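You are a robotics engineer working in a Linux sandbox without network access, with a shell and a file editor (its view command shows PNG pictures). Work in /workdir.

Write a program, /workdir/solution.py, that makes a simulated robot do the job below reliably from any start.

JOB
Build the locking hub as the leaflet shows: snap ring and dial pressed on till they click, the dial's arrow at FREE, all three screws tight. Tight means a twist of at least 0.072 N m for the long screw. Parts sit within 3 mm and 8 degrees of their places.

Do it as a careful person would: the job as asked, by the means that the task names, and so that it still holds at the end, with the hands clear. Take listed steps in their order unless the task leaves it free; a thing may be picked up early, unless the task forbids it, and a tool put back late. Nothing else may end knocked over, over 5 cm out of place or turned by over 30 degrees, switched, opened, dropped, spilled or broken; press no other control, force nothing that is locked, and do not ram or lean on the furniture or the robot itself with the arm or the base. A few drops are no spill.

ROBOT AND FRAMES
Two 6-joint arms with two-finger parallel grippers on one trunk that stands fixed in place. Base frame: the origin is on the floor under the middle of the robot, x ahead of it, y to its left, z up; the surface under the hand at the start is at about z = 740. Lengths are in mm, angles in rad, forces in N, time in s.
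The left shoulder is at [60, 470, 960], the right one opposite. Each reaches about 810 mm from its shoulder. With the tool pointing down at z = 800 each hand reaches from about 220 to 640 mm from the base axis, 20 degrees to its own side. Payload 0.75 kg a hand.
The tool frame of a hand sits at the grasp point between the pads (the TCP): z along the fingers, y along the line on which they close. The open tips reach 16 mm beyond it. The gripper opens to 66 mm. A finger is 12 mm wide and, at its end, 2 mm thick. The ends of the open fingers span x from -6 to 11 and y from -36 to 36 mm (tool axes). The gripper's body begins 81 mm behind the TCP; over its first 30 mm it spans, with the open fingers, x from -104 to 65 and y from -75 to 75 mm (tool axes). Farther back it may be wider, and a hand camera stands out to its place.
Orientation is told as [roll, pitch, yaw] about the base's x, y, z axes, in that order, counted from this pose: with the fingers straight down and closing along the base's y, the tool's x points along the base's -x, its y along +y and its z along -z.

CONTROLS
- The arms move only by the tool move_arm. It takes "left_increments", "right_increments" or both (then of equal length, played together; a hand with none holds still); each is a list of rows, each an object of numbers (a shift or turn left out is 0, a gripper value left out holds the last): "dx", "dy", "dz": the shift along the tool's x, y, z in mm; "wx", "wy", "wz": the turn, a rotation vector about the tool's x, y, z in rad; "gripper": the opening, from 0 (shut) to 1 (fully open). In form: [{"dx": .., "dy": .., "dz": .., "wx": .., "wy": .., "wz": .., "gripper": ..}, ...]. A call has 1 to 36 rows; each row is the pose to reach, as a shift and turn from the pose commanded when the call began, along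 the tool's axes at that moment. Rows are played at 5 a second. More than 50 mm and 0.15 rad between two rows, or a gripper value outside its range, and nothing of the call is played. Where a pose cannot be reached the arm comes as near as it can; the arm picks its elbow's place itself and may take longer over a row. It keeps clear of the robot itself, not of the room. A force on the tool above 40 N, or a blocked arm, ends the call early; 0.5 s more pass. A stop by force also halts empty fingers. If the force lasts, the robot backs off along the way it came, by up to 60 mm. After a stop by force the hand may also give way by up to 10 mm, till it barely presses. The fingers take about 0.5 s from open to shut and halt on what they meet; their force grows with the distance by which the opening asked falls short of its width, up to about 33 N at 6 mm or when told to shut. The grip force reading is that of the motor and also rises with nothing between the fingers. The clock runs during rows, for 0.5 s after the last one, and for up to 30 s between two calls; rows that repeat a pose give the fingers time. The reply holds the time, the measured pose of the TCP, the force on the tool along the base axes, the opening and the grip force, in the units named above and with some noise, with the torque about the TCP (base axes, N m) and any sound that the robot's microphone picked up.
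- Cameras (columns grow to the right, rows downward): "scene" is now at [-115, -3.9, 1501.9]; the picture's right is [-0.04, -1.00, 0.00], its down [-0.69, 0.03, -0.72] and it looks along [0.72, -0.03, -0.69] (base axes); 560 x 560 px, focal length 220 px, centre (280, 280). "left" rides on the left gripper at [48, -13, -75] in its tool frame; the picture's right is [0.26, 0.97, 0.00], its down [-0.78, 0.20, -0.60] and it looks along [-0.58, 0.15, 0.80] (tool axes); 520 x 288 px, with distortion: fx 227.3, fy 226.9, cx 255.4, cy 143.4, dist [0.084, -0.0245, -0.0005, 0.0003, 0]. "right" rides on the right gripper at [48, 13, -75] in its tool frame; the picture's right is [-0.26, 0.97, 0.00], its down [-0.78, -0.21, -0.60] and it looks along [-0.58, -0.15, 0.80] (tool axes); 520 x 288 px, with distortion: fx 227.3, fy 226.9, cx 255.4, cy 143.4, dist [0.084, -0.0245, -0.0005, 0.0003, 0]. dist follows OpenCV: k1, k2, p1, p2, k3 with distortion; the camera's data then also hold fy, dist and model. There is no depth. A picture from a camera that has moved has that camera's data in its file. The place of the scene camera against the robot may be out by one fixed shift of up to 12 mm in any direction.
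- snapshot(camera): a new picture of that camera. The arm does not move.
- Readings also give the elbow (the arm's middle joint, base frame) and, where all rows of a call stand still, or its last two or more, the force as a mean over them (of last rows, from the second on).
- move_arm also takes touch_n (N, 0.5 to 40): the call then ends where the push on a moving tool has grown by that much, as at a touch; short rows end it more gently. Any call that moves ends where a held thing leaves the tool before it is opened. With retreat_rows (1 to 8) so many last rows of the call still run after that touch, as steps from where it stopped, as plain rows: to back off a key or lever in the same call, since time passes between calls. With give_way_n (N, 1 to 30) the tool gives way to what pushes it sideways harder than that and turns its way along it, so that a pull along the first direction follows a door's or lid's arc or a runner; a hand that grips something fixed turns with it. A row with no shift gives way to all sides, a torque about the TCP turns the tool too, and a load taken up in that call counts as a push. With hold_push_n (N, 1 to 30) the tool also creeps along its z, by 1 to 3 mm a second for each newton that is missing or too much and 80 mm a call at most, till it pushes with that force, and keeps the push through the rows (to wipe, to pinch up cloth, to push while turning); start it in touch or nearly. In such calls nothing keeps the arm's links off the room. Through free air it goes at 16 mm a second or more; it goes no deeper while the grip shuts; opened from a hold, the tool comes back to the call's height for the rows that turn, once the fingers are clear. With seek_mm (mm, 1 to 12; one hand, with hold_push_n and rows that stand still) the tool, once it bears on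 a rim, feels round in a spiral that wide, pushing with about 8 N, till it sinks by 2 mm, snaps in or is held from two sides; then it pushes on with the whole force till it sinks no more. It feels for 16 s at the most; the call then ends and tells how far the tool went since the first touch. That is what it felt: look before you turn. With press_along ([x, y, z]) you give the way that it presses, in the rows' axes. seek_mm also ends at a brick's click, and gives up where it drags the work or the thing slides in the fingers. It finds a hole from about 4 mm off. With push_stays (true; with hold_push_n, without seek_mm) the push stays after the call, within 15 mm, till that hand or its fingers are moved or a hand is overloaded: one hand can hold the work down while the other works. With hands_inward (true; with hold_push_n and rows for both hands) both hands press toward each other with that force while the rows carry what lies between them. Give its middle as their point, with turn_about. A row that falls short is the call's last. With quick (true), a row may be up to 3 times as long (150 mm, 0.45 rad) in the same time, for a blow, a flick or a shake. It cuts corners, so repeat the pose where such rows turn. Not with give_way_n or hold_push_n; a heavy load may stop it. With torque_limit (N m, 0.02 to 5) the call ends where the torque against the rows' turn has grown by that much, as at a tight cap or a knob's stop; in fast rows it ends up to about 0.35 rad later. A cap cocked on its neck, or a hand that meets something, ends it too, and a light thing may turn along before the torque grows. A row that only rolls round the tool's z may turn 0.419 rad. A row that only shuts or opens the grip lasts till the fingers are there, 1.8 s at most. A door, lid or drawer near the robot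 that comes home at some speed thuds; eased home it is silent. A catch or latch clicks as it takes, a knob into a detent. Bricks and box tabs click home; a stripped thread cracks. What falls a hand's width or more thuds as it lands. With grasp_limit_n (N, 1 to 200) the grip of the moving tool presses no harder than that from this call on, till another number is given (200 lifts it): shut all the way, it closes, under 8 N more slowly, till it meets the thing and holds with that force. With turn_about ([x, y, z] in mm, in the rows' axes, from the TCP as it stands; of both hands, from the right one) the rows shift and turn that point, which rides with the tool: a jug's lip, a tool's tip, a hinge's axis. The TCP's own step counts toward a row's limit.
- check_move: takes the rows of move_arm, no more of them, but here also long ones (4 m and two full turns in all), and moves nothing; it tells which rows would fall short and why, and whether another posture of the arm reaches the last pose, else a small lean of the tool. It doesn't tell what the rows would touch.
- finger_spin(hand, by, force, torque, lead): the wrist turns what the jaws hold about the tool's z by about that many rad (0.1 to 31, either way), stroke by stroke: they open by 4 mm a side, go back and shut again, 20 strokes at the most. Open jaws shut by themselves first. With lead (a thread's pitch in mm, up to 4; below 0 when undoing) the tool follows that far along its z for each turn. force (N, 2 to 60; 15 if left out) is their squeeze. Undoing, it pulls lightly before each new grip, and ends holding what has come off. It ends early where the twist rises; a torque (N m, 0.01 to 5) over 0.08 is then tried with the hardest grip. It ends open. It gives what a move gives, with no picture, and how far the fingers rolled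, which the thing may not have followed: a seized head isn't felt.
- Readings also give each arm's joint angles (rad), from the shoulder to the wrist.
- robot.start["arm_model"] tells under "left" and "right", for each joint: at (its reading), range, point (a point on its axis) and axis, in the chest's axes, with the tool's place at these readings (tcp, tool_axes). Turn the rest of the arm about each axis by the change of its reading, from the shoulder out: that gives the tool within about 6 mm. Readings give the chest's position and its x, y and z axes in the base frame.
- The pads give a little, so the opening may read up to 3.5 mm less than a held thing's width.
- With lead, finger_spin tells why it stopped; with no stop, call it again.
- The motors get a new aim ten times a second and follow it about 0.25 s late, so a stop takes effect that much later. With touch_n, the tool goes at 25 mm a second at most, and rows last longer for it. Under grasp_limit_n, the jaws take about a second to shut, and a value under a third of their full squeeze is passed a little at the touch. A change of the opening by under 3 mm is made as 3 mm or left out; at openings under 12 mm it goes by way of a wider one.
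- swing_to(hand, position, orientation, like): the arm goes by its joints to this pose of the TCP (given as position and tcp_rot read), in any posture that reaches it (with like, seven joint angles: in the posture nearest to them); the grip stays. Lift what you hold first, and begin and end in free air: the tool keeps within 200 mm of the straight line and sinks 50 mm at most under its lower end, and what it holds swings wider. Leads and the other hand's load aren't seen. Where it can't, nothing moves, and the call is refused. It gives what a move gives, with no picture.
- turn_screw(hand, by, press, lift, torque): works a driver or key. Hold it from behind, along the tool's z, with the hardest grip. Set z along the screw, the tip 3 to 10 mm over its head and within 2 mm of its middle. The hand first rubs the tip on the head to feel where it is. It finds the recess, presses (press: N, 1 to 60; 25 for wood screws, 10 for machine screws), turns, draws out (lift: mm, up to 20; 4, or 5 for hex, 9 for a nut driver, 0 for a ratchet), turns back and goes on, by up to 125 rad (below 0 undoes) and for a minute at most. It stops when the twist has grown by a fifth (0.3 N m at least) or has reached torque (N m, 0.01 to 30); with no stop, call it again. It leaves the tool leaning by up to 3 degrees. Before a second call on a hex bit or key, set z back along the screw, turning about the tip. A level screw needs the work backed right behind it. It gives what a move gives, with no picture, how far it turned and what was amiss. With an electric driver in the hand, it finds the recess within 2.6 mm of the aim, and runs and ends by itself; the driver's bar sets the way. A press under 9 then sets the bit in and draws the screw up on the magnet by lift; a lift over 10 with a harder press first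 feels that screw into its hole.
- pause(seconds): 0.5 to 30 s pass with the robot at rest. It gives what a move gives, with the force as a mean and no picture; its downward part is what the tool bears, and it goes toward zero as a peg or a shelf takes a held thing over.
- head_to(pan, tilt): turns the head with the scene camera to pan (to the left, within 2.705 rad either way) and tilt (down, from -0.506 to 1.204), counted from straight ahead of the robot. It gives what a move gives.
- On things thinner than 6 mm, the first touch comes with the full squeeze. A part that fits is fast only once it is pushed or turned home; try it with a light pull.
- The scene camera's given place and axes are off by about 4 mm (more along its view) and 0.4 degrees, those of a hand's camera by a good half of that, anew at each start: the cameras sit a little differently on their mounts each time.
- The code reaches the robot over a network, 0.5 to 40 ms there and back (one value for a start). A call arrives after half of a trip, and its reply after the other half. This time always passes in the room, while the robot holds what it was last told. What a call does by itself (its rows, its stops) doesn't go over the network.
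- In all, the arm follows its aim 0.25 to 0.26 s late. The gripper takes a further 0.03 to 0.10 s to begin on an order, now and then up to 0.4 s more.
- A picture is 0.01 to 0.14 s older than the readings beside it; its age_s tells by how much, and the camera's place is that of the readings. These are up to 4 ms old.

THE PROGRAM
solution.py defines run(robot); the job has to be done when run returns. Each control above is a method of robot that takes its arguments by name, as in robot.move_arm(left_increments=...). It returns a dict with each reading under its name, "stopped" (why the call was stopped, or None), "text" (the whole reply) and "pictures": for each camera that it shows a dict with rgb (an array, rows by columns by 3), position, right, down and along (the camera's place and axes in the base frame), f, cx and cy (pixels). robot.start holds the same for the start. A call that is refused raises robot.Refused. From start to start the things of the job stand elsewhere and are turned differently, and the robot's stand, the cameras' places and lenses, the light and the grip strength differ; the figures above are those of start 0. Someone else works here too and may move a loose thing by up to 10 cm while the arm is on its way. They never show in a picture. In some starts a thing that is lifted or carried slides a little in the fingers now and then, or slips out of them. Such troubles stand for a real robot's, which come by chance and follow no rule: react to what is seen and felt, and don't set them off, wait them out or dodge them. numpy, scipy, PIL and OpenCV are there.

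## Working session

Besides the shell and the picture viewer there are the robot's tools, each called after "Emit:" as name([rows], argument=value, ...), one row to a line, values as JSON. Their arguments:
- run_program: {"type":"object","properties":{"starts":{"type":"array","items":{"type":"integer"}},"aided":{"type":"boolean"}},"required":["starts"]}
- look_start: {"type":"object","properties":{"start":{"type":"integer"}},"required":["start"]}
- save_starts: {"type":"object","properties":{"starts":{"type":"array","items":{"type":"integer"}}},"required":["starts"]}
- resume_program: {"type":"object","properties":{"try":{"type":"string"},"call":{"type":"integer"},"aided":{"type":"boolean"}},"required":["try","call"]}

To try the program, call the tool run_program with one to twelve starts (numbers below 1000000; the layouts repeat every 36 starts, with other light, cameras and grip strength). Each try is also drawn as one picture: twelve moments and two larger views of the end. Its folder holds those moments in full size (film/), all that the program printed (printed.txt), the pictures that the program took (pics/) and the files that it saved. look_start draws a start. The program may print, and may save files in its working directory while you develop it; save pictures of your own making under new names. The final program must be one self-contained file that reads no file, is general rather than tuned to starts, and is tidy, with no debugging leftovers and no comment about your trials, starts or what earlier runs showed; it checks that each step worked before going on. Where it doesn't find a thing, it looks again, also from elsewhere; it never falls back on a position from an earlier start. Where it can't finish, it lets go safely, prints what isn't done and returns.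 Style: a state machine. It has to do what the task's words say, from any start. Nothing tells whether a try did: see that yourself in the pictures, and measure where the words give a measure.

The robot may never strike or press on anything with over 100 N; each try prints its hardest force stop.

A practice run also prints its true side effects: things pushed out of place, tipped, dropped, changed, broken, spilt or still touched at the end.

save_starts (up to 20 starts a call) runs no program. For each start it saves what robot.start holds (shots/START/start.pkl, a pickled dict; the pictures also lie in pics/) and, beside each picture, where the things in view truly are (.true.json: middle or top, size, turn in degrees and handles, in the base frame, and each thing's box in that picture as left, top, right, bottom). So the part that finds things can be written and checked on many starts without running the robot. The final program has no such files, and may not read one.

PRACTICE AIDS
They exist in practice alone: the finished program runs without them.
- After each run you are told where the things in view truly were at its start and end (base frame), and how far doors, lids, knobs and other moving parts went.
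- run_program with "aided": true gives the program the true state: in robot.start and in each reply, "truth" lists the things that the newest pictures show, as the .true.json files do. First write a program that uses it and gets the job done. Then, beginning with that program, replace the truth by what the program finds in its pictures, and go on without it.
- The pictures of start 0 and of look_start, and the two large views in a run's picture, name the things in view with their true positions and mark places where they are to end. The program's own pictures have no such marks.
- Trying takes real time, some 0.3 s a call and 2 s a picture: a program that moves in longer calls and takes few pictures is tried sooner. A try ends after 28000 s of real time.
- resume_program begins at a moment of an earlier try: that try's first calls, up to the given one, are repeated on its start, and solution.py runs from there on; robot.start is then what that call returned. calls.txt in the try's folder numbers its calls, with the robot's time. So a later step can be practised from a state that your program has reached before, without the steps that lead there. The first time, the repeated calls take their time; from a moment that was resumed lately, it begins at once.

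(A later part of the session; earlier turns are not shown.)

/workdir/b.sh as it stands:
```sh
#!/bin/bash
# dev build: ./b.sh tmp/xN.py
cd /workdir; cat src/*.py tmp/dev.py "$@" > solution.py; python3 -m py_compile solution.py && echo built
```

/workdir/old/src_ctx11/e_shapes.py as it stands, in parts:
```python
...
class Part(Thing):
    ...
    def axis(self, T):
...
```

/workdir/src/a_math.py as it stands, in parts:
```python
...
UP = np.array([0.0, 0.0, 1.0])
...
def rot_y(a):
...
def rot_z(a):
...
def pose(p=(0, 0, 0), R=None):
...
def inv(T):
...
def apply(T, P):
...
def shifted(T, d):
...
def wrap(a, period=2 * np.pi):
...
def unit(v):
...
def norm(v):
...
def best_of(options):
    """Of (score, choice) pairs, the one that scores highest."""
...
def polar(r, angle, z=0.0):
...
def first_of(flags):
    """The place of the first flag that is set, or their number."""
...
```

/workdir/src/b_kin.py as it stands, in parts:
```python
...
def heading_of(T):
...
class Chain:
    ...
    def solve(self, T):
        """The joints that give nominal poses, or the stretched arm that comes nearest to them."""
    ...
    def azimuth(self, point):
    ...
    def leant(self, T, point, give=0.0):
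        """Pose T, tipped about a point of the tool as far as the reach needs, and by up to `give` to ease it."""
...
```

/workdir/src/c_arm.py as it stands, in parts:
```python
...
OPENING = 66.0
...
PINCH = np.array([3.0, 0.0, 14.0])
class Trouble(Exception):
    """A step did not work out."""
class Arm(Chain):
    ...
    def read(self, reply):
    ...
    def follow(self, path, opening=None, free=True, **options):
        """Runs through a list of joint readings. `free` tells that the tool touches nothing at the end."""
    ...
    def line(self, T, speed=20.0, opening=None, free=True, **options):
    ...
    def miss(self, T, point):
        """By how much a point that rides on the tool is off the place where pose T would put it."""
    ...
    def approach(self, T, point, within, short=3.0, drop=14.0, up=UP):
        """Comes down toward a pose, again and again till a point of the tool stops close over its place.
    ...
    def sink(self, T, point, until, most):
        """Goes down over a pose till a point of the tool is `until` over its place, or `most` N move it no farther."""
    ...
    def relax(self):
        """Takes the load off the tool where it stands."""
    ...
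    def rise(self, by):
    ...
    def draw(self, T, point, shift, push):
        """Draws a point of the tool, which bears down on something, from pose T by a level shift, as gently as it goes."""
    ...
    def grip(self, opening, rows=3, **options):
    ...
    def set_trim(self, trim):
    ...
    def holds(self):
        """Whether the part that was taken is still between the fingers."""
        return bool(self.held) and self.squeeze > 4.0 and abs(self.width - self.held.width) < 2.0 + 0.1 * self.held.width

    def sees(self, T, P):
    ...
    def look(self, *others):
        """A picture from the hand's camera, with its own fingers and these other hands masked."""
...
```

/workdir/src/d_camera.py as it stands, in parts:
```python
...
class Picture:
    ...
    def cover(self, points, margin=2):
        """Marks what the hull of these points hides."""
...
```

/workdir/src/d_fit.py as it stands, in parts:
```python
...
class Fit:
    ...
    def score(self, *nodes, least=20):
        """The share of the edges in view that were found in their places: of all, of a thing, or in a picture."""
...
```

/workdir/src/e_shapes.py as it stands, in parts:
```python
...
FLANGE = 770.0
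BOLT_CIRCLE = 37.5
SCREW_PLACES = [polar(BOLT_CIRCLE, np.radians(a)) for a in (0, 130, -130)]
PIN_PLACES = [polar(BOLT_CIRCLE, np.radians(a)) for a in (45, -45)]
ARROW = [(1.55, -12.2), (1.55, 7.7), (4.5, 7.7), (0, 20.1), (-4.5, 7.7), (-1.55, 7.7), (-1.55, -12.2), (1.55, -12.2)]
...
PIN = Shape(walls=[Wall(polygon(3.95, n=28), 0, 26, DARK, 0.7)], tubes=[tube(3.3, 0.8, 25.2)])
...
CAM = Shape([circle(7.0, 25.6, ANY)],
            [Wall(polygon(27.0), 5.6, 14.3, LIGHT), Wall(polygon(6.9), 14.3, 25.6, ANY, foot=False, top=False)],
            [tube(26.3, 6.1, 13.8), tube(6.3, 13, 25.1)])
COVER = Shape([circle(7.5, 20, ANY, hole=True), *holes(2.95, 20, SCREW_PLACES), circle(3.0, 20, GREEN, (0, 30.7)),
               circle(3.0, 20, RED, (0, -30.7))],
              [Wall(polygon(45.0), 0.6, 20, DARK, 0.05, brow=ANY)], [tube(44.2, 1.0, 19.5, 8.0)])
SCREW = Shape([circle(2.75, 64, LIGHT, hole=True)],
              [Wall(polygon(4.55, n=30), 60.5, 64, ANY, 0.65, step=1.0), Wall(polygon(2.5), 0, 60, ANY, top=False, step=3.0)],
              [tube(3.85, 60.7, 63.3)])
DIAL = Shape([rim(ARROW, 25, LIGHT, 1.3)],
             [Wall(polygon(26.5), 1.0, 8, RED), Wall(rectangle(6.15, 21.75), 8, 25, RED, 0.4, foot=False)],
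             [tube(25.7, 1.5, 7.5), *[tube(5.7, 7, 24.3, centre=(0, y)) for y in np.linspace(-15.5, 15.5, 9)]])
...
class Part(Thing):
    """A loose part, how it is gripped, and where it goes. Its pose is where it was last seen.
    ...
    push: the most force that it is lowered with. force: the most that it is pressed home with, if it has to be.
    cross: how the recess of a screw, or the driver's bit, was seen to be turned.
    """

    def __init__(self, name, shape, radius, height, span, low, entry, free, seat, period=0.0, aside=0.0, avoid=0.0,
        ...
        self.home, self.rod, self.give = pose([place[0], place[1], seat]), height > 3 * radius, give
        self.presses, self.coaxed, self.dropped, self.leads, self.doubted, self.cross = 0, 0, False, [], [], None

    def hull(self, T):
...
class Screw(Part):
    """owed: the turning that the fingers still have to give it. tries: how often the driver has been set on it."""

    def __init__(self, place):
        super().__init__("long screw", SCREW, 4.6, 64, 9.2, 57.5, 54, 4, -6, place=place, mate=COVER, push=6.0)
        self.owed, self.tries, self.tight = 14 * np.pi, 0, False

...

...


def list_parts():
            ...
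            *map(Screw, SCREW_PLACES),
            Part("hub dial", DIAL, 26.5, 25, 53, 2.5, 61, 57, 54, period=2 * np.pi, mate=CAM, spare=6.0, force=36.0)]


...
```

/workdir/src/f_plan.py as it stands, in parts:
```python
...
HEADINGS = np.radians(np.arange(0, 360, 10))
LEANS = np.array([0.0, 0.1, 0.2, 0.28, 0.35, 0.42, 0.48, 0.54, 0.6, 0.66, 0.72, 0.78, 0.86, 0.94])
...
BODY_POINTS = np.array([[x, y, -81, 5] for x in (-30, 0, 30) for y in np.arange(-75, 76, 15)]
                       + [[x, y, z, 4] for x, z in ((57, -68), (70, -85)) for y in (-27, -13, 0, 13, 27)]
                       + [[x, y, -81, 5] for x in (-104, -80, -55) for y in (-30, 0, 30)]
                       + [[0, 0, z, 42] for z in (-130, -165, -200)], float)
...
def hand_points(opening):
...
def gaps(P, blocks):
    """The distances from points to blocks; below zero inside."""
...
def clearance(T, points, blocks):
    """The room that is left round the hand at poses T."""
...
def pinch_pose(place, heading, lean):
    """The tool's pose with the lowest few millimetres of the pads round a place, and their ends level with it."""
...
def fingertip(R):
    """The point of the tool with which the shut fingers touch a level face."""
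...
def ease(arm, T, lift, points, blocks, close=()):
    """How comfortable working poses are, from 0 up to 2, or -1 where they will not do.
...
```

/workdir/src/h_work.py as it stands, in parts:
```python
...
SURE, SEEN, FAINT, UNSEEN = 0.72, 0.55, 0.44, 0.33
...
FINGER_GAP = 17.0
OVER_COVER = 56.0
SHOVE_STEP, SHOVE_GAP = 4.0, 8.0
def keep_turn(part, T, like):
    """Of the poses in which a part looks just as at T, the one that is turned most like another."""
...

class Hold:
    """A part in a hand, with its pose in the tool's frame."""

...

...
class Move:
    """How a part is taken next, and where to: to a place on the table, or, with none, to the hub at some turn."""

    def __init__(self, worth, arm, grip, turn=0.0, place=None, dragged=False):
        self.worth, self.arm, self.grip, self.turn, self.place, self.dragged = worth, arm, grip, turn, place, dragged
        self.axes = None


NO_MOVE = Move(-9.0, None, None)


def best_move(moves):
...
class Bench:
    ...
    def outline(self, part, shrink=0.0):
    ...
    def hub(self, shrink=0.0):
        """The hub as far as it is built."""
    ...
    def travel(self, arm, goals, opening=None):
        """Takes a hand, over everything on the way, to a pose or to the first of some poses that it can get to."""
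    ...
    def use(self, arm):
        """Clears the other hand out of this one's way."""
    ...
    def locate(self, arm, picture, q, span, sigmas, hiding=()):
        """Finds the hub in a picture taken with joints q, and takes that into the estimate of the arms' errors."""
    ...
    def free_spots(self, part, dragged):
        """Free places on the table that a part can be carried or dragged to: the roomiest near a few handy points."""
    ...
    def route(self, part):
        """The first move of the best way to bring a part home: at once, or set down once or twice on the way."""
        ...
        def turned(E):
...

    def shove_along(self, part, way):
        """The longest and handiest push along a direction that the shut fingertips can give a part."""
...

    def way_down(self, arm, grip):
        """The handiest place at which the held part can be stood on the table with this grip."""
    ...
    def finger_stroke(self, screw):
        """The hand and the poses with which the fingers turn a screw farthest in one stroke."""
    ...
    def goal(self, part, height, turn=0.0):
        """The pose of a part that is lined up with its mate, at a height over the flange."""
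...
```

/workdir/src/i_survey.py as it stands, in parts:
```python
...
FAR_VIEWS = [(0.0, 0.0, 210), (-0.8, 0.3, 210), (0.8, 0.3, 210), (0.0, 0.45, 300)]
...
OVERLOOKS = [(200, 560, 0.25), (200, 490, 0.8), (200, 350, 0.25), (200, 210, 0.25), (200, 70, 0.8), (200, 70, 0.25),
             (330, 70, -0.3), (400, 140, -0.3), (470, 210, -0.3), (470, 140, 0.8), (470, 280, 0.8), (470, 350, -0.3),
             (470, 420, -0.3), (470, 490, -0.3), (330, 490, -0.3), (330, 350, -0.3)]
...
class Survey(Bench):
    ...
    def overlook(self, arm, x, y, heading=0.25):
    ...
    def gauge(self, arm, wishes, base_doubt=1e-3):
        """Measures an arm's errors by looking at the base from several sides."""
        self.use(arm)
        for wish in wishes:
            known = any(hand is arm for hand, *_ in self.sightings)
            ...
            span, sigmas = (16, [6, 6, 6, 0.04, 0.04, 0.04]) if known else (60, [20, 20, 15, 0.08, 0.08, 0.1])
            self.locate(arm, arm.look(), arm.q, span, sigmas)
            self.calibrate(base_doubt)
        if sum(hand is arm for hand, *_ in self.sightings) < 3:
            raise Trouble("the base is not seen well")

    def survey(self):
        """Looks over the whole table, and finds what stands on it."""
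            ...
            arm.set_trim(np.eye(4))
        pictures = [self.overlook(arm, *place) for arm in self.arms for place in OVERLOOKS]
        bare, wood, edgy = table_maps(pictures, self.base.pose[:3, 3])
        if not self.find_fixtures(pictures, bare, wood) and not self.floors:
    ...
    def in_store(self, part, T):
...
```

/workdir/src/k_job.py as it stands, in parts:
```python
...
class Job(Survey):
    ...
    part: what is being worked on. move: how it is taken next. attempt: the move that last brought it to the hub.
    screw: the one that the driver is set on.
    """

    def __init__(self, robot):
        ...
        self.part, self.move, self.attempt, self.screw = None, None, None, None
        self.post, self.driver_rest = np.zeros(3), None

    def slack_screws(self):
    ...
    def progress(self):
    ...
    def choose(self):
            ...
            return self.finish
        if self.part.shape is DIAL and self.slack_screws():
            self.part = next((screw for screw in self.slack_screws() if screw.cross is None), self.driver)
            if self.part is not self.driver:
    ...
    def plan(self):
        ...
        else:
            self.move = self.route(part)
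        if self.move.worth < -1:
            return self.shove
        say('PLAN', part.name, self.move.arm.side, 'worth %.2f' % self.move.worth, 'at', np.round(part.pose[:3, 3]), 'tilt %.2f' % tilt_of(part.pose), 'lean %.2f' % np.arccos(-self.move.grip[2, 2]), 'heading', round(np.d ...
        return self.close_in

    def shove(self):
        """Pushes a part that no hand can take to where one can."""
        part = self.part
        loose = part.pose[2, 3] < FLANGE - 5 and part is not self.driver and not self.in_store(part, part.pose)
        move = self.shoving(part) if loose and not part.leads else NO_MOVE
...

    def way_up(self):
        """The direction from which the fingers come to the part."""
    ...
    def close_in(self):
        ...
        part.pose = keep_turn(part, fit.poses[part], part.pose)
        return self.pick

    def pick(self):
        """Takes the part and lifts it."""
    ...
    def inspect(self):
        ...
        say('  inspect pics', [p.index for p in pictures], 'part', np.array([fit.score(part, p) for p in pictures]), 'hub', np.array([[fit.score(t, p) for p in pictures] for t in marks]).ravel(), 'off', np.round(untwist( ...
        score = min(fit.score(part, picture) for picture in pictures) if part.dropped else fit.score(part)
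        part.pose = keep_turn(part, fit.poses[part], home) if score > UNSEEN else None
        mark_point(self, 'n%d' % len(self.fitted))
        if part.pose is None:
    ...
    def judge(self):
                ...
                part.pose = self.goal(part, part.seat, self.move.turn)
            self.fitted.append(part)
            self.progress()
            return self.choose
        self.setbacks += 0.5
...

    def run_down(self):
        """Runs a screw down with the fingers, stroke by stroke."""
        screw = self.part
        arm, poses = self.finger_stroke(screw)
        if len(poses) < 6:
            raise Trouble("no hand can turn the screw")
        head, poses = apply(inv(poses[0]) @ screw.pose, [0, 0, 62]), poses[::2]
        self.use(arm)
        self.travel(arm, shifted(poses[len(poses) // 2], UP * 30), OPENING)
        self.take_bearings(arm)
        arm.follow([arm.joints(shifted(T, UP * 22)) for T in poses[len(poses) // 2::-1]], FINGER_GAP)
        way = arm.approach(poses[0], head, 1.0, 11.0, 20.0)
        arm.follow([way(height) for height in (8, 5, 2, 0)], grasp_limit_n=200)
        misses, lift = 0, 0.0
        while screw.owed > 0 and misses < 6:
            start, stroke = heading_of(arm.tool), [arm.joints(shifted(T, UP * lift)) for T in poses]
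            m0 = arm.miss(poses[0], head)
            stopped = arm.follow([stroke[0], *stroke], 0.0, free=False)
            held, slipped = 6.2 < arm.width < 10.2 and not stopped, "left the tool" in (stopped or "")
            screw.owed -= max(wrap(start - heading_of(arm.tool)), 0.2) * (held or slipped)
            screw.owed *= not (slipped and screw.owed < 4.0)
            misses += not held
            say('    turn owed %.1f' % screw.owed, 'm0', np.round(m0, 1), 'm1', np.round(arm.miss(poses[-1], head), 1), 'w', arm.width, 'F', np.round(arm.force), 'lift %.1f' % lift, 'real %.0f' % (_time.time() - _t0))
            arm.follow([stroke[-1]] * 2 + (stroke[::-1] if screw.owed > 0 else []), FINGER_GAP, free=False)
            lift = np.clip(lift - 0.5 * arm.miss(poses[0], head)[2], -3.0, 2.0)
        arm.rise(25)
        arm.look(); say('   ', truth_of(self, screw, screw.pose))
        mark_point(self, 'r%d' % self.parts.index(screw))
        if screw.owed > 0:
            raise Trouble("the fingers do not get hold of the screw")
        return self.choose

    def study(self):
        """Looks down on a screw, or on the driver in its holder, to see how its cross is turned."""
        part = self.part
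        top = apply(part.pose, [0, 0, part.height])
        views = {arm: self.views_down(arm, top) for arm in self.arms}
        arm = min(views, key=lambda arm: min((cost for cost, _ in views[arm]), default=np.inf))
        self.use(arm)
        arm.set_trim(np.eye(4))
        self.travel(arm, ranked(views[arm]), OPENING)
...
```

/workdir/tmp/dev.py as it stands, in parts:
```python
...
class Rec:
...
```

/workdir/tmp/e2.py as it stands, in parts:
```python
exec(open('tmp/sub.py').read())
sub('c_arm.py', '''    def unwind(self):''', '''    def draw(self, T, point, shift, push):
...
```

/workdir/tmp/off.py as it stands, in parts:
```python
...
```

```bash
cd /workdir; cat tmp/sub.py; cat > tmp/p1.py <<'E'
exec(open('tmp/sub.py').read())
H,K,C,E_='src/h_work.py','src/k_job.py','src/c_arm.py','src/e_shapes.py'
# dial
sub(E_,'''Part("hub dial", DIAL, 26.5, 25, 53, 2.5, 61, 57, 54, period=2 * np.pi, mate=CAM, spare=6.0, force=36.0)]''',
 '''Part("hub dial", DIAL, 26.5, 25, 53, 2.5, 63, 57, 54, period=2 * np.pi, mate=COVER, play=3.0, spare=6.0, force=36.0)]''')
# holds
sub(C,'''        """Whether the part that was taken is still between the fingers."""
        return bool(self.held) and self.squeeze > 4.0 and abs(self.width - self.held.width) < 2.0 + 0.1 * self.held.width
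''','''        """Whether the part that was taken is still between the fingers; a screw may have slid from its head to its shank."""
        if not self.held or self.squeeze < 4.0 or self.width < 2.5:
            return False
        return abs(self.width - self.held.width) < (5.0 if self.held.part.shape is SCREW else 2.0 + 0.1 * self.held.width)
''')
# planner
sub(H,'''class Hold:
''','''def towed(T, point, shift):
    """Where a round part that stands on its rim ends up when a point of it is drawn by a level shift."""
    for _ in range(8):
        side = np.cross(UP, T[:3, :3] @ point) / 45.0
        step = np.linalg.solve(np.eye(3) + np.outer(side, side), shift * [1, 1, 0] / 8)
        T = pose(T[:3, 3] + step, rot_z(side @ step / 45.0) @ T[:3, :3])
    return T


class Hold:
''')
sub(H,'''    """How a part is taken next, and where to: to a place on the table, or, with none, to the hub at some turn."""

    def __init__(self, worth, arm, grip, turn=0.0, place=None, dragged=False):
        self.worth, self.arm, self.grip, self.turn, self.place, self.dragged = worth, arm, grip, turn, place, dragged
        self.axes = None
''','''    """How a part is taken next, and where to: to a place on the table, or, with none, to the hub at some turn.

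    With a `shift`, it is not taken, but shoved by that much.
    """

    def __init__(self, worth, arm, grip, turn=0.0, place=None, dragged=False, shift=None):
        self.worth, self.arm, self.grip, self.turn, self.place, self.dragged = worth, arm, grip, turn, place, dragged
        self.shift, self.axes = shift, None
''')
s=open(H).read(); a=s.index('    def shove_along(self'); b=s.index('    def way_down(self')
s=s[:a]+'''    def tight_route(self, pin):
        """For a pin that stands close beside something: the best move with the fingers a little off its axis."""
        T, blocks, middle = pin.pose, self.blocks(pin)[1:], apply(pin.pose, UP * pin.low)
        _, away = best_of((gaps(middle + polar(4.0, angle), blocks).min(), polar(1.0, angle)) for angle in HEADINGS)
        pin.pose = shifted(T, away * (3.0 + np.clip(pin.radius + 1.0 - gaps(middle, blocks).min(), 0, 5)))
        move, pin.pose = self.route(pin), T
        move.grip = shifted(move.grip, 3.0 * away @ T[:3, :3])
        return move

    def shove_along(self, part, way, hole):
        """The longest and handiest shove along a direction that the shut fingertips can give: by a hole, or from the side."""
        middle, points, others = part.hull(part.pose).mean(0), hand_points(0.0), self.blocks(part)
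        points[len(points) - len(BODY_POINTS):, 3] += 4.0
        steps, moves = np.outer(np.arange(0, 90, SHOVE_STEP), way), []
        track = np.array([towed(part.pose, hole, step) for step in steps])
        rooms = gaps(middle + track[:, :3, 3] - part.pose[:3, 3], others[1:]).min(1) - part.radius
        most, leans = first_of(rooms < min(rooms[0] - 2.0, 6.0)), LEANS[5::2] if hole.any() else LEANS[1::2]
        for arm, turn, lean in product(self.arms, np.arange(-0.6, 0.61, 0.15), leans if most > 6 else []):
            tips = apply(part.pose, hole) if hole.any() else middle + UP * 0.2 * part.height
            poses = np.tile(pinch_pose(tips, arm.azimuth(middle) + turn, lean), (len(steps), 1, 1))
            back = 0 if hole.any() else (clearance(shifted(poses, -steps), points, [self.outline(part)]) > 6.0).argmax()
            poses = shifted(poses, steps - steps[back])[:most]
            comfort = ease(arm, poses, 20, points, others, self.hub())
            count = first_of(comfort < 0)
            if count > 6:
                moves.append(Move(count / 10 + comfort[:count].mean() - 0.3 * lean, arm, inv(part.pose) @ poses[0],
                                  place=track[count - 1 - 2 * bool(back)], shift=steps[count - 1]))
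        return best_move(moves)

    def shoving(self, part):
        """For a part that no hand can take: the shove that leaves it best placed, if any leaves it better placed."""
        def remoteness():
            return min(norm(part.pose[:3, 3] - arm.shoulder) for arm in self.arms)

        start, before, moves = part.pose, remoteness(), []
        holes = [place + UP * (part.height - 2.0) for place in SCREW_PLACES] if part.shape is COVER else [np.zeros(3)]
        for angle in HEADINGS[::2]:
            move = best_move(self.shove_along(part, polar(1.0, angle), hole) for hole in holes)
            if move.arm:
                part.pose = move.place
                worth, gain, part.pose = self.route(part).worth, before - remoteness(), start
                move.worth = max(worth, -0.8) + 0.1 * move.worth + gain / 200
                moves += [move] * (worth > -1 or gain > 10)
        return best_move(moves)

'''+s[b:]
open(H,'w').write(s)
sub(K,'''            self.move = self.route(part)
        if self.move.worth < -1:
            return self.shove
''','''            self.move = self.route(part)
            if self.move.worth < -1 and part.shape is PIN:
                self.move = self.tight_route(part)
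        loose = part.pose[2, 3] < FLANGE - 5 and part is not self.driver and not self.in_store(part, part.pose)
        if self.move.worth < -1 and loose:
            self.move = self.shoving(part)
        if self.move.worth < -1:
            self.doubt_place(part)
            raise Trouble("no hand can take the " + part.name)
''')
sub(K,"self.move.dragged, 't', round(REC.t))","self.move.dragged, 'SHOVE' * (self.move.shift is not None), 't', round(REC.t))")
s=open(K).read(); a=s.index('    def shove(self'); b=s.index('    def way_up(self')
s=s[:a]+s[b:]
s=s.replace('''        return self.pick

    def pick(self):''','''        return self.pick if self.move.shift is None else self.shove

    def shove(self):
        """Moves a part with the shut fingertips to where a hand can take it: from its side, or the cover by a screw hole."""
        part, arm, shift = self.part, self.move.arm, self.move.shift
        T, way = part.pose @ self.move.grip, unit(shift)
        self.travel(arm, shifted(T, UP * 20), 0.0)
        if part.shape is COVER:
            tip = fingertip(T[:3, :3])
            arm.approach(T, tip, 0.7, 5.0)
            arm.sink(T, tip, -8.0, 3.0)
            say('TOW miss', arm.miss(T, tip), 'shift', shift)
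            arm.draw(T, tip, shift, 4.0)
            part.pose = towed(part.pose, apply(self.move.grip, tip), arm.miss(T, tip))
            arm.relax()
        else:
            arm.line(T, 5.0)
            arm.line(shifted(T, shift), 5.0, free=False)
            part.pose = shifted(part.pose, way * max(way @ arm.miss(T, PINCH) - SHOVE_GAP, 0))
            arm.line(shifted(arm.tool, -SHOVE_GAP * way), 4.0)
        arm.rise(30)
        self.setbacks += 1
        return self.choose

    def pick(self):''')
open(K,'w').write(s)
E
python3 tmp/p1.py; cat > tmp/t15.py <<'E'
exec(open('/workdir/tmp/off.py').read())
def say(*a): pass
w=load_ck('061_start148','c9'); c=w.parts[9]
for a in w.arms: a.set_trim(np.eye(4))
for xy,yaw in [((627,4),77),((627,4),17),((627,4),137),((650,0),50),((670,0),0)]:
    c.pose=pose([*xy,740],rot_z(np.radians(yaw))); t0=time.time(); r=w.route(c).worth; m=w.shoving(c)
    print(xy,yaw,'route %.1f'%r,'worth %.2f'%m.worth,*([m.arm.side,'lean %.2f'%np.arccos(-m.grip[2,2]),'head %.0f'%np.degrees(heading_of(c.pose@m.grip)),m.shift,m.place[:2,3]] if m.arm else []),'%.0fs'%(time.time()-t0),flush=True)
w=load_ck('061_start146','c1'); p=w.parts[1]
for a in w.arms: a.set_trim(np.eye(4))
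for r,a in [(53,180),(50,180),(53,150),(53,90),(53,0),(53,-60),(47,200)]:
    p.pose=pose(w.base.pose[:3,3]+polar(r,np.radians(a),-22)); r0=w.route(p).worth; m=w.tight_route(p)
    print(r,a,'route %.1f'%r0,'tight %.2f'%m.worth,m.arm.side,'lean %.2f'%np.arccos(-m.grip[2,2]),'head %.0f'%np.degrees(heading_of(p.pose@m.grip)),m.place is None)
E
export OMP_NUM_THREADS=1 OPENBLAS_NUM_THREADS=1; python3 tmp/t15.py
```

```text
def sub(p, old, new):
    p='/workdir/src/'+p if '/' not in p else p
    s=open(p).read(); assert s.count(old)==1, (p, old, s.count(old)); open(p,'w').write(s.replace(old,new))Traceback (most recent call last):
  File "/workdir/tmp/t15.py", line 6, in <module>
    c.pose=pose([*xy,740],rot_z(np.radians(yaw))); t0=time.time(); r=w.route(c).worth; m=w.shoving(c)
                                                                                         ~~~~~~~~~^^^
  File "/workdir/src/h_work.py", line 341, in shoving
    moves += [move] * (worth > -1 or gain > 10)
             ~~~~~~~^~~~~~~~~~~~~~~~~~~~~~~~~~~
TypeError: can't multiply sequence by non-int of type 'numpy.bool'
```

```bash
cd /workdir; python3 - <<'E'
exec(open('tmp/sub.py').read())
sub('h_work.py','''                moves += [move] * (worth > -1 or gain > 10)
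''','''                if worth > -1 or gain > 10:
                    moves.append(move)
''')
E
export OMP_NUM_THREADS=1 OPENBLAS_NUM_THREADS=1; python3 tmp/t15.py
```

```text
(627, 4) 77 route -9.0 worth 1.82 right lean 0.94 head 74 [ 15.28 -86.66   0.  ] [622.89 -63.63] 28s
(627, 4) 17 route -9.0 worth 1.96 right lean 0.78 head 66 [-13.2  -74.85   0.  ] [609.14 -69.18] 37s
(627, 4) 137 route -9.0 worth 1.93 right lean 0.78 head 57 [-15.28 -86.66   0.  ] [614.64 -82.92] 43s
(650, 0) 50 route -9.0 worth 1.82 right lean 0.94 head 47 [-15.28 -86.66   0.  ] [643.02 -86.01] 21s
(670, 0) 0 route -9.0 worth 2.01 right lean 0.94 head 55 [-44.   -76.21   0.  ] [622.67 -73.68] 18s
53 180 route 2.3 tight 2.29 left lean 0.10 head -170 True
50 180 route -9.0 tight 2.29 left lean 0.10 head -170 True
53 150 route 2.1 tight 2.29 left lean 0.10 head -30 True
53 90 route 2.3 tight 2.29 left lean 0.10 head -90 True
53 0 route 2.3 tight 2.28 left lean 0.20 head -0 True
53 -60 route 2.3 tight 2.28 left lean 0.20 head -70 True
47 200 route -9.0 tight 2.29 left lean 0.10 head -150 True
```

```bash
cd /workdir; cat > tmp/p2.py <<'E'
exec(open('tmp/sub.py').read())
H,K,C,E_='src/h_work.py','src/k_job.py','src/c_arm.py','src/e_shapes.py'
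sub(H,"comfort[:count].mean() - 0.3 * lean, arm,","comfort[:count].mean() - lean, arm,")
sub(H,"OVER_COVER = 56.0","OVER_COVER = 55.0")
s=open(K).read(); a=s.index('    def run_down(self'); b=s.index('    def study(self')
s=s[:a]+'''    def run_down(self):
        """Runs a screw down with the fingers, stroke by stroke, just over the height at which they feel the cover."""
        screw = self.part
        arm, poses = self.finger_stroke(screw)
        if len(poses) < 6:
            raise Trouble("no hand can turn the screw")
        head, poses = apply(inv(poses[0]) @ screw.pose, [0, 0, 62]), poses[::2]
        self.use(arm)
        self.travel(arm, shifted(poses[len(poses) // 2], UP * 30), OPENING)
        self.take_bearings(arm)
        arm.follow([arm.joints(shifted(T, UP * 22)) for T in poses[len(poses) // 2::-1]], FINGER_GAP)
        way = arm.approach(poses[0], head, 1.0, 12.0, 20.0)
        arm.follow([way(height) for height in (9, 6, 3)], free=False, grasp_limit_n=200)
        floor = min(arm.sink(poses[0], head, -3.0, 6.0), 3.0)
        say('    floor %.1f' % floor)
        arm.relax()
        before, slips, lift = screw.owed, 0, 0.0
        while screw.owed > 0 and slips < 6:
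            level = shifted(poses, UP * (floor + 1.0 + 0.05 * max(screw.owed - 12.0, 0)))
            start, stroke = heading_of(arm.tool), [arm.joints(shifted(T, UP * lift)) for T in level]
            m0 = arm.miss(level[0], head)
            stopped = arm.follow([stroke[0], *stroke], 0.0, free=False)
            held, slipped = 6.2 < arm.width < 10.2 and not stopped, "left the tool" in (stopped or "")
            screw.owed -= max(wrap(start - heading_of(arm.tool)), 0.2) * (held or slipped)
            screw.owed *= not (slipped and screw.owed < 4.0)
            slips += 0 if held else 1 if slipped else 6
            say('    turn owed %.1f' % screw.owed, 'm0', np.round(m0, 1), 'm1', np.round(arm.miss(level[-1], head), 1), 'w', arm.width, 'F', np.round(arm.force), 'lift %.1f' % lift, 'real %.0f' % (_time.time() - _t0))
            arm.follow([stroke[-1]] * 2 + stroke[::-1] * (slips < 6), FINGER_GAP, free=False)
            lift = np.clip(lift - 0.5 * arm.miss(level[0], head)[2], -2.0, 3.0)
        arm.rise(25)
        arm.look(); say('   ', truth_of(self, screw, screw.pose))
        mark_point(self, 'r%d' % self.parts.index(screw))
        if screw.owed <= 0 and not screw.tries:
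            self.progress()
        if screw.owed <= 0 or screw.owed < before - 1.0:
            return self.choose
        screw.missed += 1
        if screw.missed == 2 and screw.owed == FULL_RUN:
            self.fitted.remove(screw)
            self.attempt, screw.dropped = screw.fitting, True
            return self.inspect
        raise Trouble("the fingers do not get hold of the screw")

'''+s[b:]
open(K,'w').write(s)
sub(E_,'''    """owed: the turning that the fingers still have to give it. tries: how often the driver has been set on it."""
''','''    """owed: the turning that the fingers still have to give it. missed: how often they found no hold on it.

    tries: how often the driver has been set on it.
    """
''')
sub(E_,"self.owed, self.tries, self.tight = 14 * np.pi, 0, False","self.owed, self.missed, self.tries, self.tight = FULL_RUN, 0, 0, False")
sub(E_,"BOLT_CIRCLE = 37.5\n","BOLT_CIRCLE = 37.5\nFULL_RUN = 14 * np.pi\n")
sub(E_,"""    cross: how the recess of a screw, or the driver's bit, was seen to be turned.
""","""    cross: how the recess of a screw, or the driver's bit, was seen to be turned. fitting: the move that fitted it.
""")
sub(E_,"""        self.presses, self.coaxed, self.dropped, self.leads, self.doubted, self.cross = 0, 0, False, [], [], None
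""","""        self.presses, self.coaxed, self.dropped, self.leads, self.doubted = 0, 0, False, [], []
        self.cross, self.fitting = None, None
""")
sub(K,'''            self.fitted.append(part)
''','''            self.fitted.append(part)
            part.fitting = self.move
''')
sub(K,'''        score = min(fit.score(part, picture) for picture in pictures) if part.dropped else fit.score(part)
        part.pose = keep_turn(part, fit.poses[part], home) if score > UNSEEN else None
''','''        seen = min(fit.score(part, picture) for picture in pictures) > FAINT if part.dropped else fit.score(part) > UNSEEN
        part.pose = keep_turn(part, fit.poses[part], home) if seen else None
        self.cover_lifted = part.shape is SCREW and fit.score(marks[-1]) < FAINT
''')
sub(K,'''        if self.part.shape is DIAL and self.slack_screws():
''','''        unturned = [screw for screw in self.slack_screws() if screw in self.fitted and screw.owed > 0]
        if self.cover_lifted and unturned:
            self.part = unturned[0]
            return self.run_down
        if self.part.shape is DIAL and self.slack_screws():
''')
sub(K,'''        self.post, self.driver_rest = np.zeros(3), None
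''','''        self.post, self.driver_rest, self.cover_lifted = np.zeros(3), None, False
''')
sub(K,'''    screw: the one that the driver is set on.
''','''    screw: the one that the driver is set on. cover_lifted: the cover has risen, and the screws that are in must draw it down.
''')
sub('i_survey.py','''        pictures = [self.overlook(arm, *place) for arm in self.arms for place in OVERLOOKS]
''','''        pictures = []
        for arm in self.arms:
            pictures += [self.overlook(arm, *place) for place in OVERLOOKS] + self.gauge(arm, FAR_VIEWS[1:3])
''')
sub('i_survey.py','''        """Measures an arm's errors by looking at the base from several sides."""
        self.use(arm)
''','''        """Measures an arm's errors by looking at the base from several sides; gives the pictures."""
        self.use(arm)
        pictures = []
''')
sub('i_survey.py','''            self.locate(arm, arm.look(), arm.q, span, sigmas)
''','''            pictures.append(arm.look(arm.partner))
            self.locate(arm, pictures[-1], arm.q, span, sigmas)
''')
sub('i_survey.py','''            raise Trouble("the base is not seen well")
''','''            raise Trouble("the base is not seen well")
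        return pictures
''')
E
python3 tmp/p2.py; grep -n "OVER_COVER" src/*.py
```

```text
src/h_work.py:13:OVER_COVER = 55.0
src/h_work.py:355:        T = self.goal(screw, OVER_COVER - screw.low)
```

```bash
cd /workdir; sed -i 's/floor = min(arm.sink(poses\[0\], head, -3.0, 6.0), 3.0)/floor = min(arm.sink(poses[0], head, -3.0, 6.0), 4.0)/' src/k_job.py; cat > tmp/x32.py <<'E'

def run(robot):
    w = Job(Rec(robot)); n = int(os.getcwd().split('start')[-1].split('/')[0]) % 36
    drive(w, w.prepare, lambda w, s: s == w.choose, 3)
    if n == 2:
        return drive(w, w.choose, lambda w, s: len(w.fitted) == 2, 8, 2000)
    part = w.parts[9 if n in (4, 9) else 10]
    w.parts.remove(part); w.parts.insert(0, part)
    if n == 9:
        w.route0 = w.route; first = []
        def route(p):
            m = w.route0(p)
            return NO_MOVE if m.dragged and not first and not first.append(1) else m
        w.route = route
    drive(w, w.choose, lambda w, s: s == w.insert, 8, 2000)
    if part.shape is COVER: return
    arm = w.move.arm
    spot = w.free_spots(part, False)[n % 3]
    T = shifted(arm.tool, spot[:3, 3] + UP * 45 - (arm.tool @ arm.held.pose)[:3, 3])
    w.travel(arm, arm.leant(T, PINCH)); arm.line(arm.tool @ pose(R=rot_y(0.2))); arm.grip(30); w.setbacks = 1
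    say('DROPPED at', spot[:3, 3])
    drive(w, w.recover, lambda w, s: s == w.feed, 8, 2000)
    arm.look(); say(truth_of(w, part, w.goal(part, 50)))
E
./b.sh tmp/x32.py
```

```text
built
```

Emit:
run_program(starts=[184,182,181,183,185,189], aided=true)

```text
start 184: the program ran to its end; ended at 643 s after 487 calls; force stops 0; side effects: none; picture: runs/063_start184/film.png
truly, at the start (base frame, mm): dowel pin middle [522.0, 220.0, 753.0], turned -13.0 degrees; bronze thrust washer middle [407.0, 183.0, 766.0], turned -90.0 degrees; drive gear middle [316.0, 332.0, 750.0], turned 74.0 degrees; return spring middle [387.0, -7.0, 753.0], turned -116.0 degrees; hub body middle [608.0, -170.0, 757.0], turned 66.0 degrees; clutch ring middle [358.0, -200.0, 747.0], turned 105.0 degrees; nylon cam middle [443.0, -437.0, 753.0], turned 44.0 degrees; hub cover middle [623.0, 7.0, 750.0], turned -13.0 degrees; snap ring middle [401.0, 113.0, 767.0], turned -90.0 degrees; long screw middle [608.0, 235.0, 784.0], turned -86.0 degrees; long screw middle [611.0, 195.0, 784.0], turned -86.0 degrees; long screw middle [614.0, 155.0, 784.0], turned -86.0 degrees; hub dial middle [480.0, -160.0, 752.0], turned 131.0 degrees; gear board middle [442.0, 173.0, 753.0], turned -90.0 degrees; long screw holder middle [611.0, 195.0, 766.0], turned -86.0 degrees; stubby screwdriver middle [556.0, -339.0, 794.0], turned -59.0 degrees
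truly, at the end (base frame, mm): dowel pin middle [522.0, 220.0, 753.0], turned -13.0 degrees; bronze thrust washer middle [407.0, 183.0, 766.0], turned -90.0 degrees; drive gear middle [316.0, 332.0, 750.0], turned 74.0 degrees; return spring middle [387.0, -7.0, 753.0], turned -116.0 degrees; hub body middle [608.0, -170.0, 757.0], turned 66.0 degrees; clutch ring middle [358.0, -200.0, 747.0], turned 105.0 degrees; nylon cam middle [443.0, -437.0, 753.0], turned 44.0 degrees; hub cover middle [594.0, 74.0, 750.0], turned -2.0 degrees; snap ring middle [401.0, 113.0, 767.0], turned -90.0 degrees; long screw middle [608.0, 235.0, 784.0], turned -86.0 degrees; long screw middle [611.0, 195.0, 784.0], turned -86.0 degrees; long screw middle [614.0, 155.0, 784.0], turned -86.0 degrees; hub dial middle [480.0, -160.0, 752.0], turned 131.0 degrees; stubby screwdriver middle [556.0, -339.0, 794.0], turned -59.0 degrees; screwdriver holder middle [552.0, -336.0, 760.0], turned -53.0 degrees; gear board middle [442.0, 173.0, 753.0], turned -90.0 degrees
fitted 0 troubles 0
too many troubles
fitted 0 troubles 9

start 182: the program ran to its end; ended at 403 s after 330 calls; force stops 2, the hardest at 42 N; side effects: none; picture: runs/063_start182/film.png
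truly, at the start (base frame, mm): dowel pin middle [602.0, 339.0, 753.0], turned 128.0 degrees; bronze thrust washer middle [304.0, 326.0, 766.0], turned -90.0 degrees; drive gear middle [332.0, 462.0, 750.0], turned 33.0 degrees; return spring middle [310.0, 24.0, 753.0], turned -15.0 degrees; hub body middle [314.0, 142.0, 757.0], turned 170.0 degrees; clutch ring middle [381.0, -191.0, 747.0], turned -105.0 degrees; nylon cam middle [369.0, -295.0, 753.0], turned -64.0 degrees; hub cover middle [560.0, 71.0, 750.0], turned 133.0 degrees; snap ring middle [299.0, 256.0, 767.0], turned -90.0 degrees; long screw middle [521.0, 273.0, 784.0], turned -89.0 degrees; hub dial middle [487.0, -211.0, 752.0], turned -167.0 degrees; stubby screwdriver middle [515.0, -96.0, 794.0], turned -66.0 degrees; gear board middle [339.0, 316.0, 753.0], turned -90.0 degrees; screwdriver holder middle [512.0, -93.0, 760.0], turned -59.0 degrees; long screw holder middle [522.0, 233.0, 766.0], turned -89.0 degrees
truly, at the end (base frame, mm): dowel pin middle [472.0, 58.0, 772.0], turned 136.0 degrees; bronze thrust washer middle [304.0, 326.0, 766.0], turned -90.0 degrees; drive gear middle [332.0, 462.0, 750.0], turned 33.0 degrees; return spring middle [310.0, 24.0, 753.0], turned -15.0 degrees; hub body middle [314.0, 142.0, 757.0], turned 170.0 degrees; clutch ring middle [381.0, -191.0, 747.0], turned -105.0 degrees; nylon cam middle [369.0, -295.0, 753.0], turned -64.0 degrees; hub cover middle [560.0, 71.0, 750.0], turned 133.0 degrees; snap ring middle [299.0, 256.0, 767.0], turned -90.0 degrees; long screw middle [521.0, 273.0, 784.0], turned -89.0 degrees; long screw middle [522.0, 233.0, 784.0], turned -89.0 degrees; long screw middle [522.0, 193.0, 784.0], turned -89.0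 degrees; hub dial middle [487.0, -211.0, 752.0], turned -167.0 degrees; stubby screwdriver middle [515.0, -96.0, 794.0], turned -66.0 degrees; screwdriver holder middle [512.0, -93.0, 760.0], turned -59.0 degrees; long screw holder middle [522.0, 233.0, 766.0], turned -89.0 degrees
fitted 0 troubles 0
fitted 2 troubles 0

start 181: the program ran to its end; ended at 1247 s after 976 calls; force stops 0; side effects: none; picture: runs/063_start181/film.png
truly, at the start (base frame, mm): dowel pin middle [433.0, 255.0, 744.0], turned -178.0 degrees; dowel pin middle [436.0, 504.0, 753.0], turned 111.0 degrees; bronze thrust washer middle [320.0, 378.0, 766.0], turned -89.0 degrees; drive gear middle [278.0, 482.0, 756.0], turned 124.0 degrees; return spring middle [487.0, 460.0, 753.0], turned 73.0 degrees; hub body middle [346.0, 5.0, 757.0], turned -169.0 degrees; clutch ring middle [303.0, -130.0, 747.0], turned 70.0 degrees; nylon cam middle [373.0, -269.0, 753.0], turned 86.0 degrees; hub cover middle [500.0, -16.0, 750.0], turned 90.0 degrees; snap ring middle [316.0, 308.0, 767.0], turned -89.0 degrees; long screw middle [542.0, 254.0, 784.0], turned -94.0 degrees; long screw middle [535.0, 174.0, 784.0], turned -94.0 degrees; hub dial middle [577.0, -116.0, 752.0], turned 77.0 degrees; gear board middle [355.0, 368.0, 753.0], turned -89.0 degrees; long screw holder middle [538.0, 214.0, 766.0], turned -94.0 degrees
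truly, at the end (base frame, mm): bronze thrust washer middle [320.0, 378.0, 766.0], turned -89.0 degrees; drive gear middle [278.0, 482.0, 756.0], turned 124.0 degrees; return spring middle [487.0, 460.0, 753.0], turned 73.0 degrees; hub body middle [346.0, 5.0, 757.0], turned -169.0 degrees; clutch ring middle [387.0, -172.0, 747.0], turned 69.0 degrees; nylon cam middle [373.0, -269.0, 753.0], turned 86.0 degrees; hub cover middle [500.0, -16.0, 750.0], turned 90.0 degrees; snap ring middle [316.0, 308.0, 767.0], turned -89.0 degrees; long screw middle [542.0, 254.0, 784.0], turned -95.0 degrees; long screw middle [538.0, 214.0, 784.0], turned -95.0 degrees; long screw middle [277.0, -14.0, 743.0], turned -8.0 degrees; hub dial middle [577.0, -116.0, 752.0], turned 77.0 degrees; gear board middle [355.0, 368.0, 753.0], turned -89.0 degrees; long screw holder middle [538.0, 214.0, 766.0], turned -95.0 degrees
fitted 0 troubles 0
fitted 0 troubles 0
fitted 0 troubles 7

start 183: the program ran to its end; ended at 622 s after 493 calls; force stops 0; side effects: hub screw2 is still touched; picture: runs/063_start183/film.png
truly, at the start (base frame, mm): dowel pin middle [574.0, 271.0, 753.0], turned 44.0 degrees; dowel pin middle [335.0, 127.0, 753.0], turned -105.0 degrees; bronze thrust washer middle [405.0, 168.0, 766.0], turned -84.0 degrees; drive gear middle [452.0, 366.0, 750.0], turned -138.0 degrees; return spring middle [330.0, -8.0, 753.0], turned 2.0 degrees; hub body middle [341.0, -113.0, 757.0], turned 13.0 degrees; clutch ring middle [423.0, -403.0, 747.0], turned -84.0 degrees; nylon cam middle [466.0, -228.0, 753.0], turned -14.0 degrees; hub cover middle [589.0, -146.0, 750.0], turned -107.0 degrees; snap ring middle [407.0, 98.0, 767.0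], turned -84.0 degrees; long screw middle [632.0, 231.0, 784.0], turned -84.0 degrees; long screw middle [637.0, 191.0, 784.0], turned -84.0 degrees; long screw middle [641.0, 152.0, 784.0], turned -84.0 degrees; hub dial middle [651.0, -344.0, 752.0], turned 173.0 degrees; gear board middle [441.0, 162.0, 753.0], turned -84.0 degrees; long screw holder middle [637.0, 191.0, 766.0], turned -84.0 degrees
truly, at the end (base frame, mm): dowel pin middle [574.0, 271.0, 753.0], turned 44.0 degrees; dowel pin middle [335.0, 127.0, 753.0], turned -105.0 degrees; bronze thrust washer middle [405.0, 168.0, 766.0], turned -84.0 degrees; drive gear middle [452.0, 366.0, 750.0], turned -138.0 degrees; return spring middle [330.0, -8.0, 753.0], turned 2.0 degrees; hub body middle [341.0, -113.0, 757.0], turned 13.0 degrees; clutch ring middle [423.0, -403.0, 747.0], turned -84.0 degrees; nylon cam middle [466.0, -228.0, 753.0], turned -14.0 degrees; hub cover middle [589.0, -146.0, 750.0], turned -107.0 degrees; snap ring middle [407.0, 98.0, 767.0], turned -84.0 degrees; long screw middle [632.0, 231.0, 784.0], turned -84.0 degrees; long screw middle [363.0, 47.0, 743.0], turned -121.0 degrees; long screw middle [530.0, -14.0, 851.0], turned -61.0 degrees; hub dial middle [651.0, -344.0, 752.0], turned 173.0 degrees; stubby screwdriver middle [598.0, -251.0, 794.0], turned -99.0 degrees; screwdriver holder middle [597.0, -246.0, 760.0], turned -93.0 degrees
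fitted 0 troubles 0
fitted 0 troubles 0
fitted 0 troubles 3

start 185: the program ran to its end; ended at 1187 s after 948 calls; force stops 0; side effects: none; picture: runs/063_start185/film.png
truly, at the start (base frame, mm): dowel pin middle [387.0, 155.0, 765.0], turned 27.0 degrees; dowel pin middle [299.0, 250.0, 744.0], turned 54.0 degrees; bronze thrust washer middle [389.0, 285.0, 766.0], turned -126.0 degrees; drive gear middle [387.0, -8.0, 750.0], turned 160.0 degrees; return spring middle [338.0, 67.0, 753.0], turned 167.0 degrees; hub body middle [404.0, -150.0, 757.0], turned 47.0 degrees; clutch ring middle [441.0, -342.0, 747.0], turned 169.0 degrees; nylon cam middle [471.0, -481.0, 753.0], turned -26.0 degrees; hub cover middle [621.0, -44.0, 750.0], turned -118.0 degrees; snap ring middle [344.0, 231.0, 767.0], turned -126.0 degrees; long screw middle [634.0, 206.0, 784.0], turned -97.0 degrees; long screw middle [629.0, 167.0, 784.0], turned -97.0 degrees; long screw middle [624.0, 127.0, 784.0], turned -97.0 degrees; hub dial middle [525.0, -211.0, 752.0], turned -157.0 degrees; gear board middle [412.0, 256.0, 753.0], turned -126.0 degrees; long screw holder middle [629.0, 167.0, 766.0], turned -97.0 degrees
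truly, at the end (base frame, mm): dowel pin middle [387.0, 155.0, 765.0], turned 27.0 degrees; dowel pin middle [299.0, 250.0, 744.0], turned 54.0 degrees; bronze thrust washer middle [389.0, 285.0, 766.0], turned -126.0 degrees; drive gear middle [387.0, -8.0, 750.0], turned 160.0 degrees; return spring middle [338.0, 67.0, 753.0], turned 167.0 degrees; hub body middle [404.0, -150.0, 757.0], turned 47.0 degrees; clutch ring middle [441.0, -342.0, 747.0], turned 169.0 degrees; nylon cam middle [471.0, -481.0, 753.0], turned -26.0 degrees; hub cover middle [621.0, -44.0, 750.0], turned -118.0 degrees; snap ring middle [344.0, 231.0, 767.0], turned -126.0 degrees; long screw middle [634.0, 206.0, 784.0], turned -97.0 degrees; hub dial middle [525.0, -211.0, 752.0], turned -157.0 degrees; gear board middle [412.0, 256.0, 753.0], turned -126.0 degrees; washer board middle [425.0, -1000.0, 754.0], turned -90.0 degrees
fitted 0 troubles 0
fitted 0 troubles 0
too many troubles
fitted 0 troubles 9

start 189: the program ran to its end; ended at 387 s after 287 calls; force stops 0; side effects: hub cover is still touched; picture: runs/063_start189/film.png
truly, at the start (base frame, mm): dowel pin middle [529.0, 403.0, 753.0], turned 177.0 degrees; dowel pin middle [682.0, 215.0, 753.0], turned 69.0 degrees; bronze thrust washer middle [436.0, 285.0, 766.0], turned -92.0 degrees; drive gear middle [412.0, 28.0, 750.0], turned -52.0 degrees; return spring middle [472.0, 133.0, 753.0], turned 32.0 degrees; hub body middle [451.0, -184.0, 757.0], turned -75.0 degrees; clutch ring middle [405.0, -306.0, 747.0], turned 58.0 degrees; nylon cam middle [590.0, -383.0, 753.0], turned 74.0 degrees; hub cover middle [661.0, -126.0, 750.0], turned 86.0 degrees; snap ring middle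 [429.0, 216.0, 767.0], turned -92.0 degrees; long screw middle [597.0, 320.0, 784.0], turned -85.0 degrees; long screw middle [601.0, 280.0, 784.0], turned -85.0 degrees; long screw middle [604.0, 240.0, 784.0], turned -85.0 degrees; hub dial middle [519.0, -293.0, 752.0], turned -135.0 degrees; gear board middle [470.0, 274.0, 753.0], turned -92.0 degrees; long screw holder middle [601.0, 280.0, 766.0], turned -85.0 degrees
truly, at the end (base frame, mm): drive gear middle [412.0, 28.0, 750.0], turned -52.0 degrees; return spring middle [472.0, 133.0, 753.0], turned 32.0 degrees; hub body middle [451.0, -184.0, 757.0], turned -75.0 degrees; clutch ring middle [405.0, -306.0, 747.0], turned 58.0 degrees; nylon cam middle [590.0, -383.0, 753.0], turned 74.0 degrees; hub cover middle [409.0, -70.0, 764.0], turned -98.0 degrees; hub dial middle [519.0, -293.0, 752.0], turned -135.0 degrees; screwdriver holder middle [637.0, -279.0, 760.0], turned -77.0 degrees; stubby screwdriver middle [639.0, -283.0, 794.0], turned -83.0 degrees; gear board middle [470.0, 274.0, 753.0], turned -92.0 degrees; long screw holder middle [601.0, 280.0, 766.0], turned -85.0 degrees
fitted 0 troubles 0
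fitted 0 troubles 0
```

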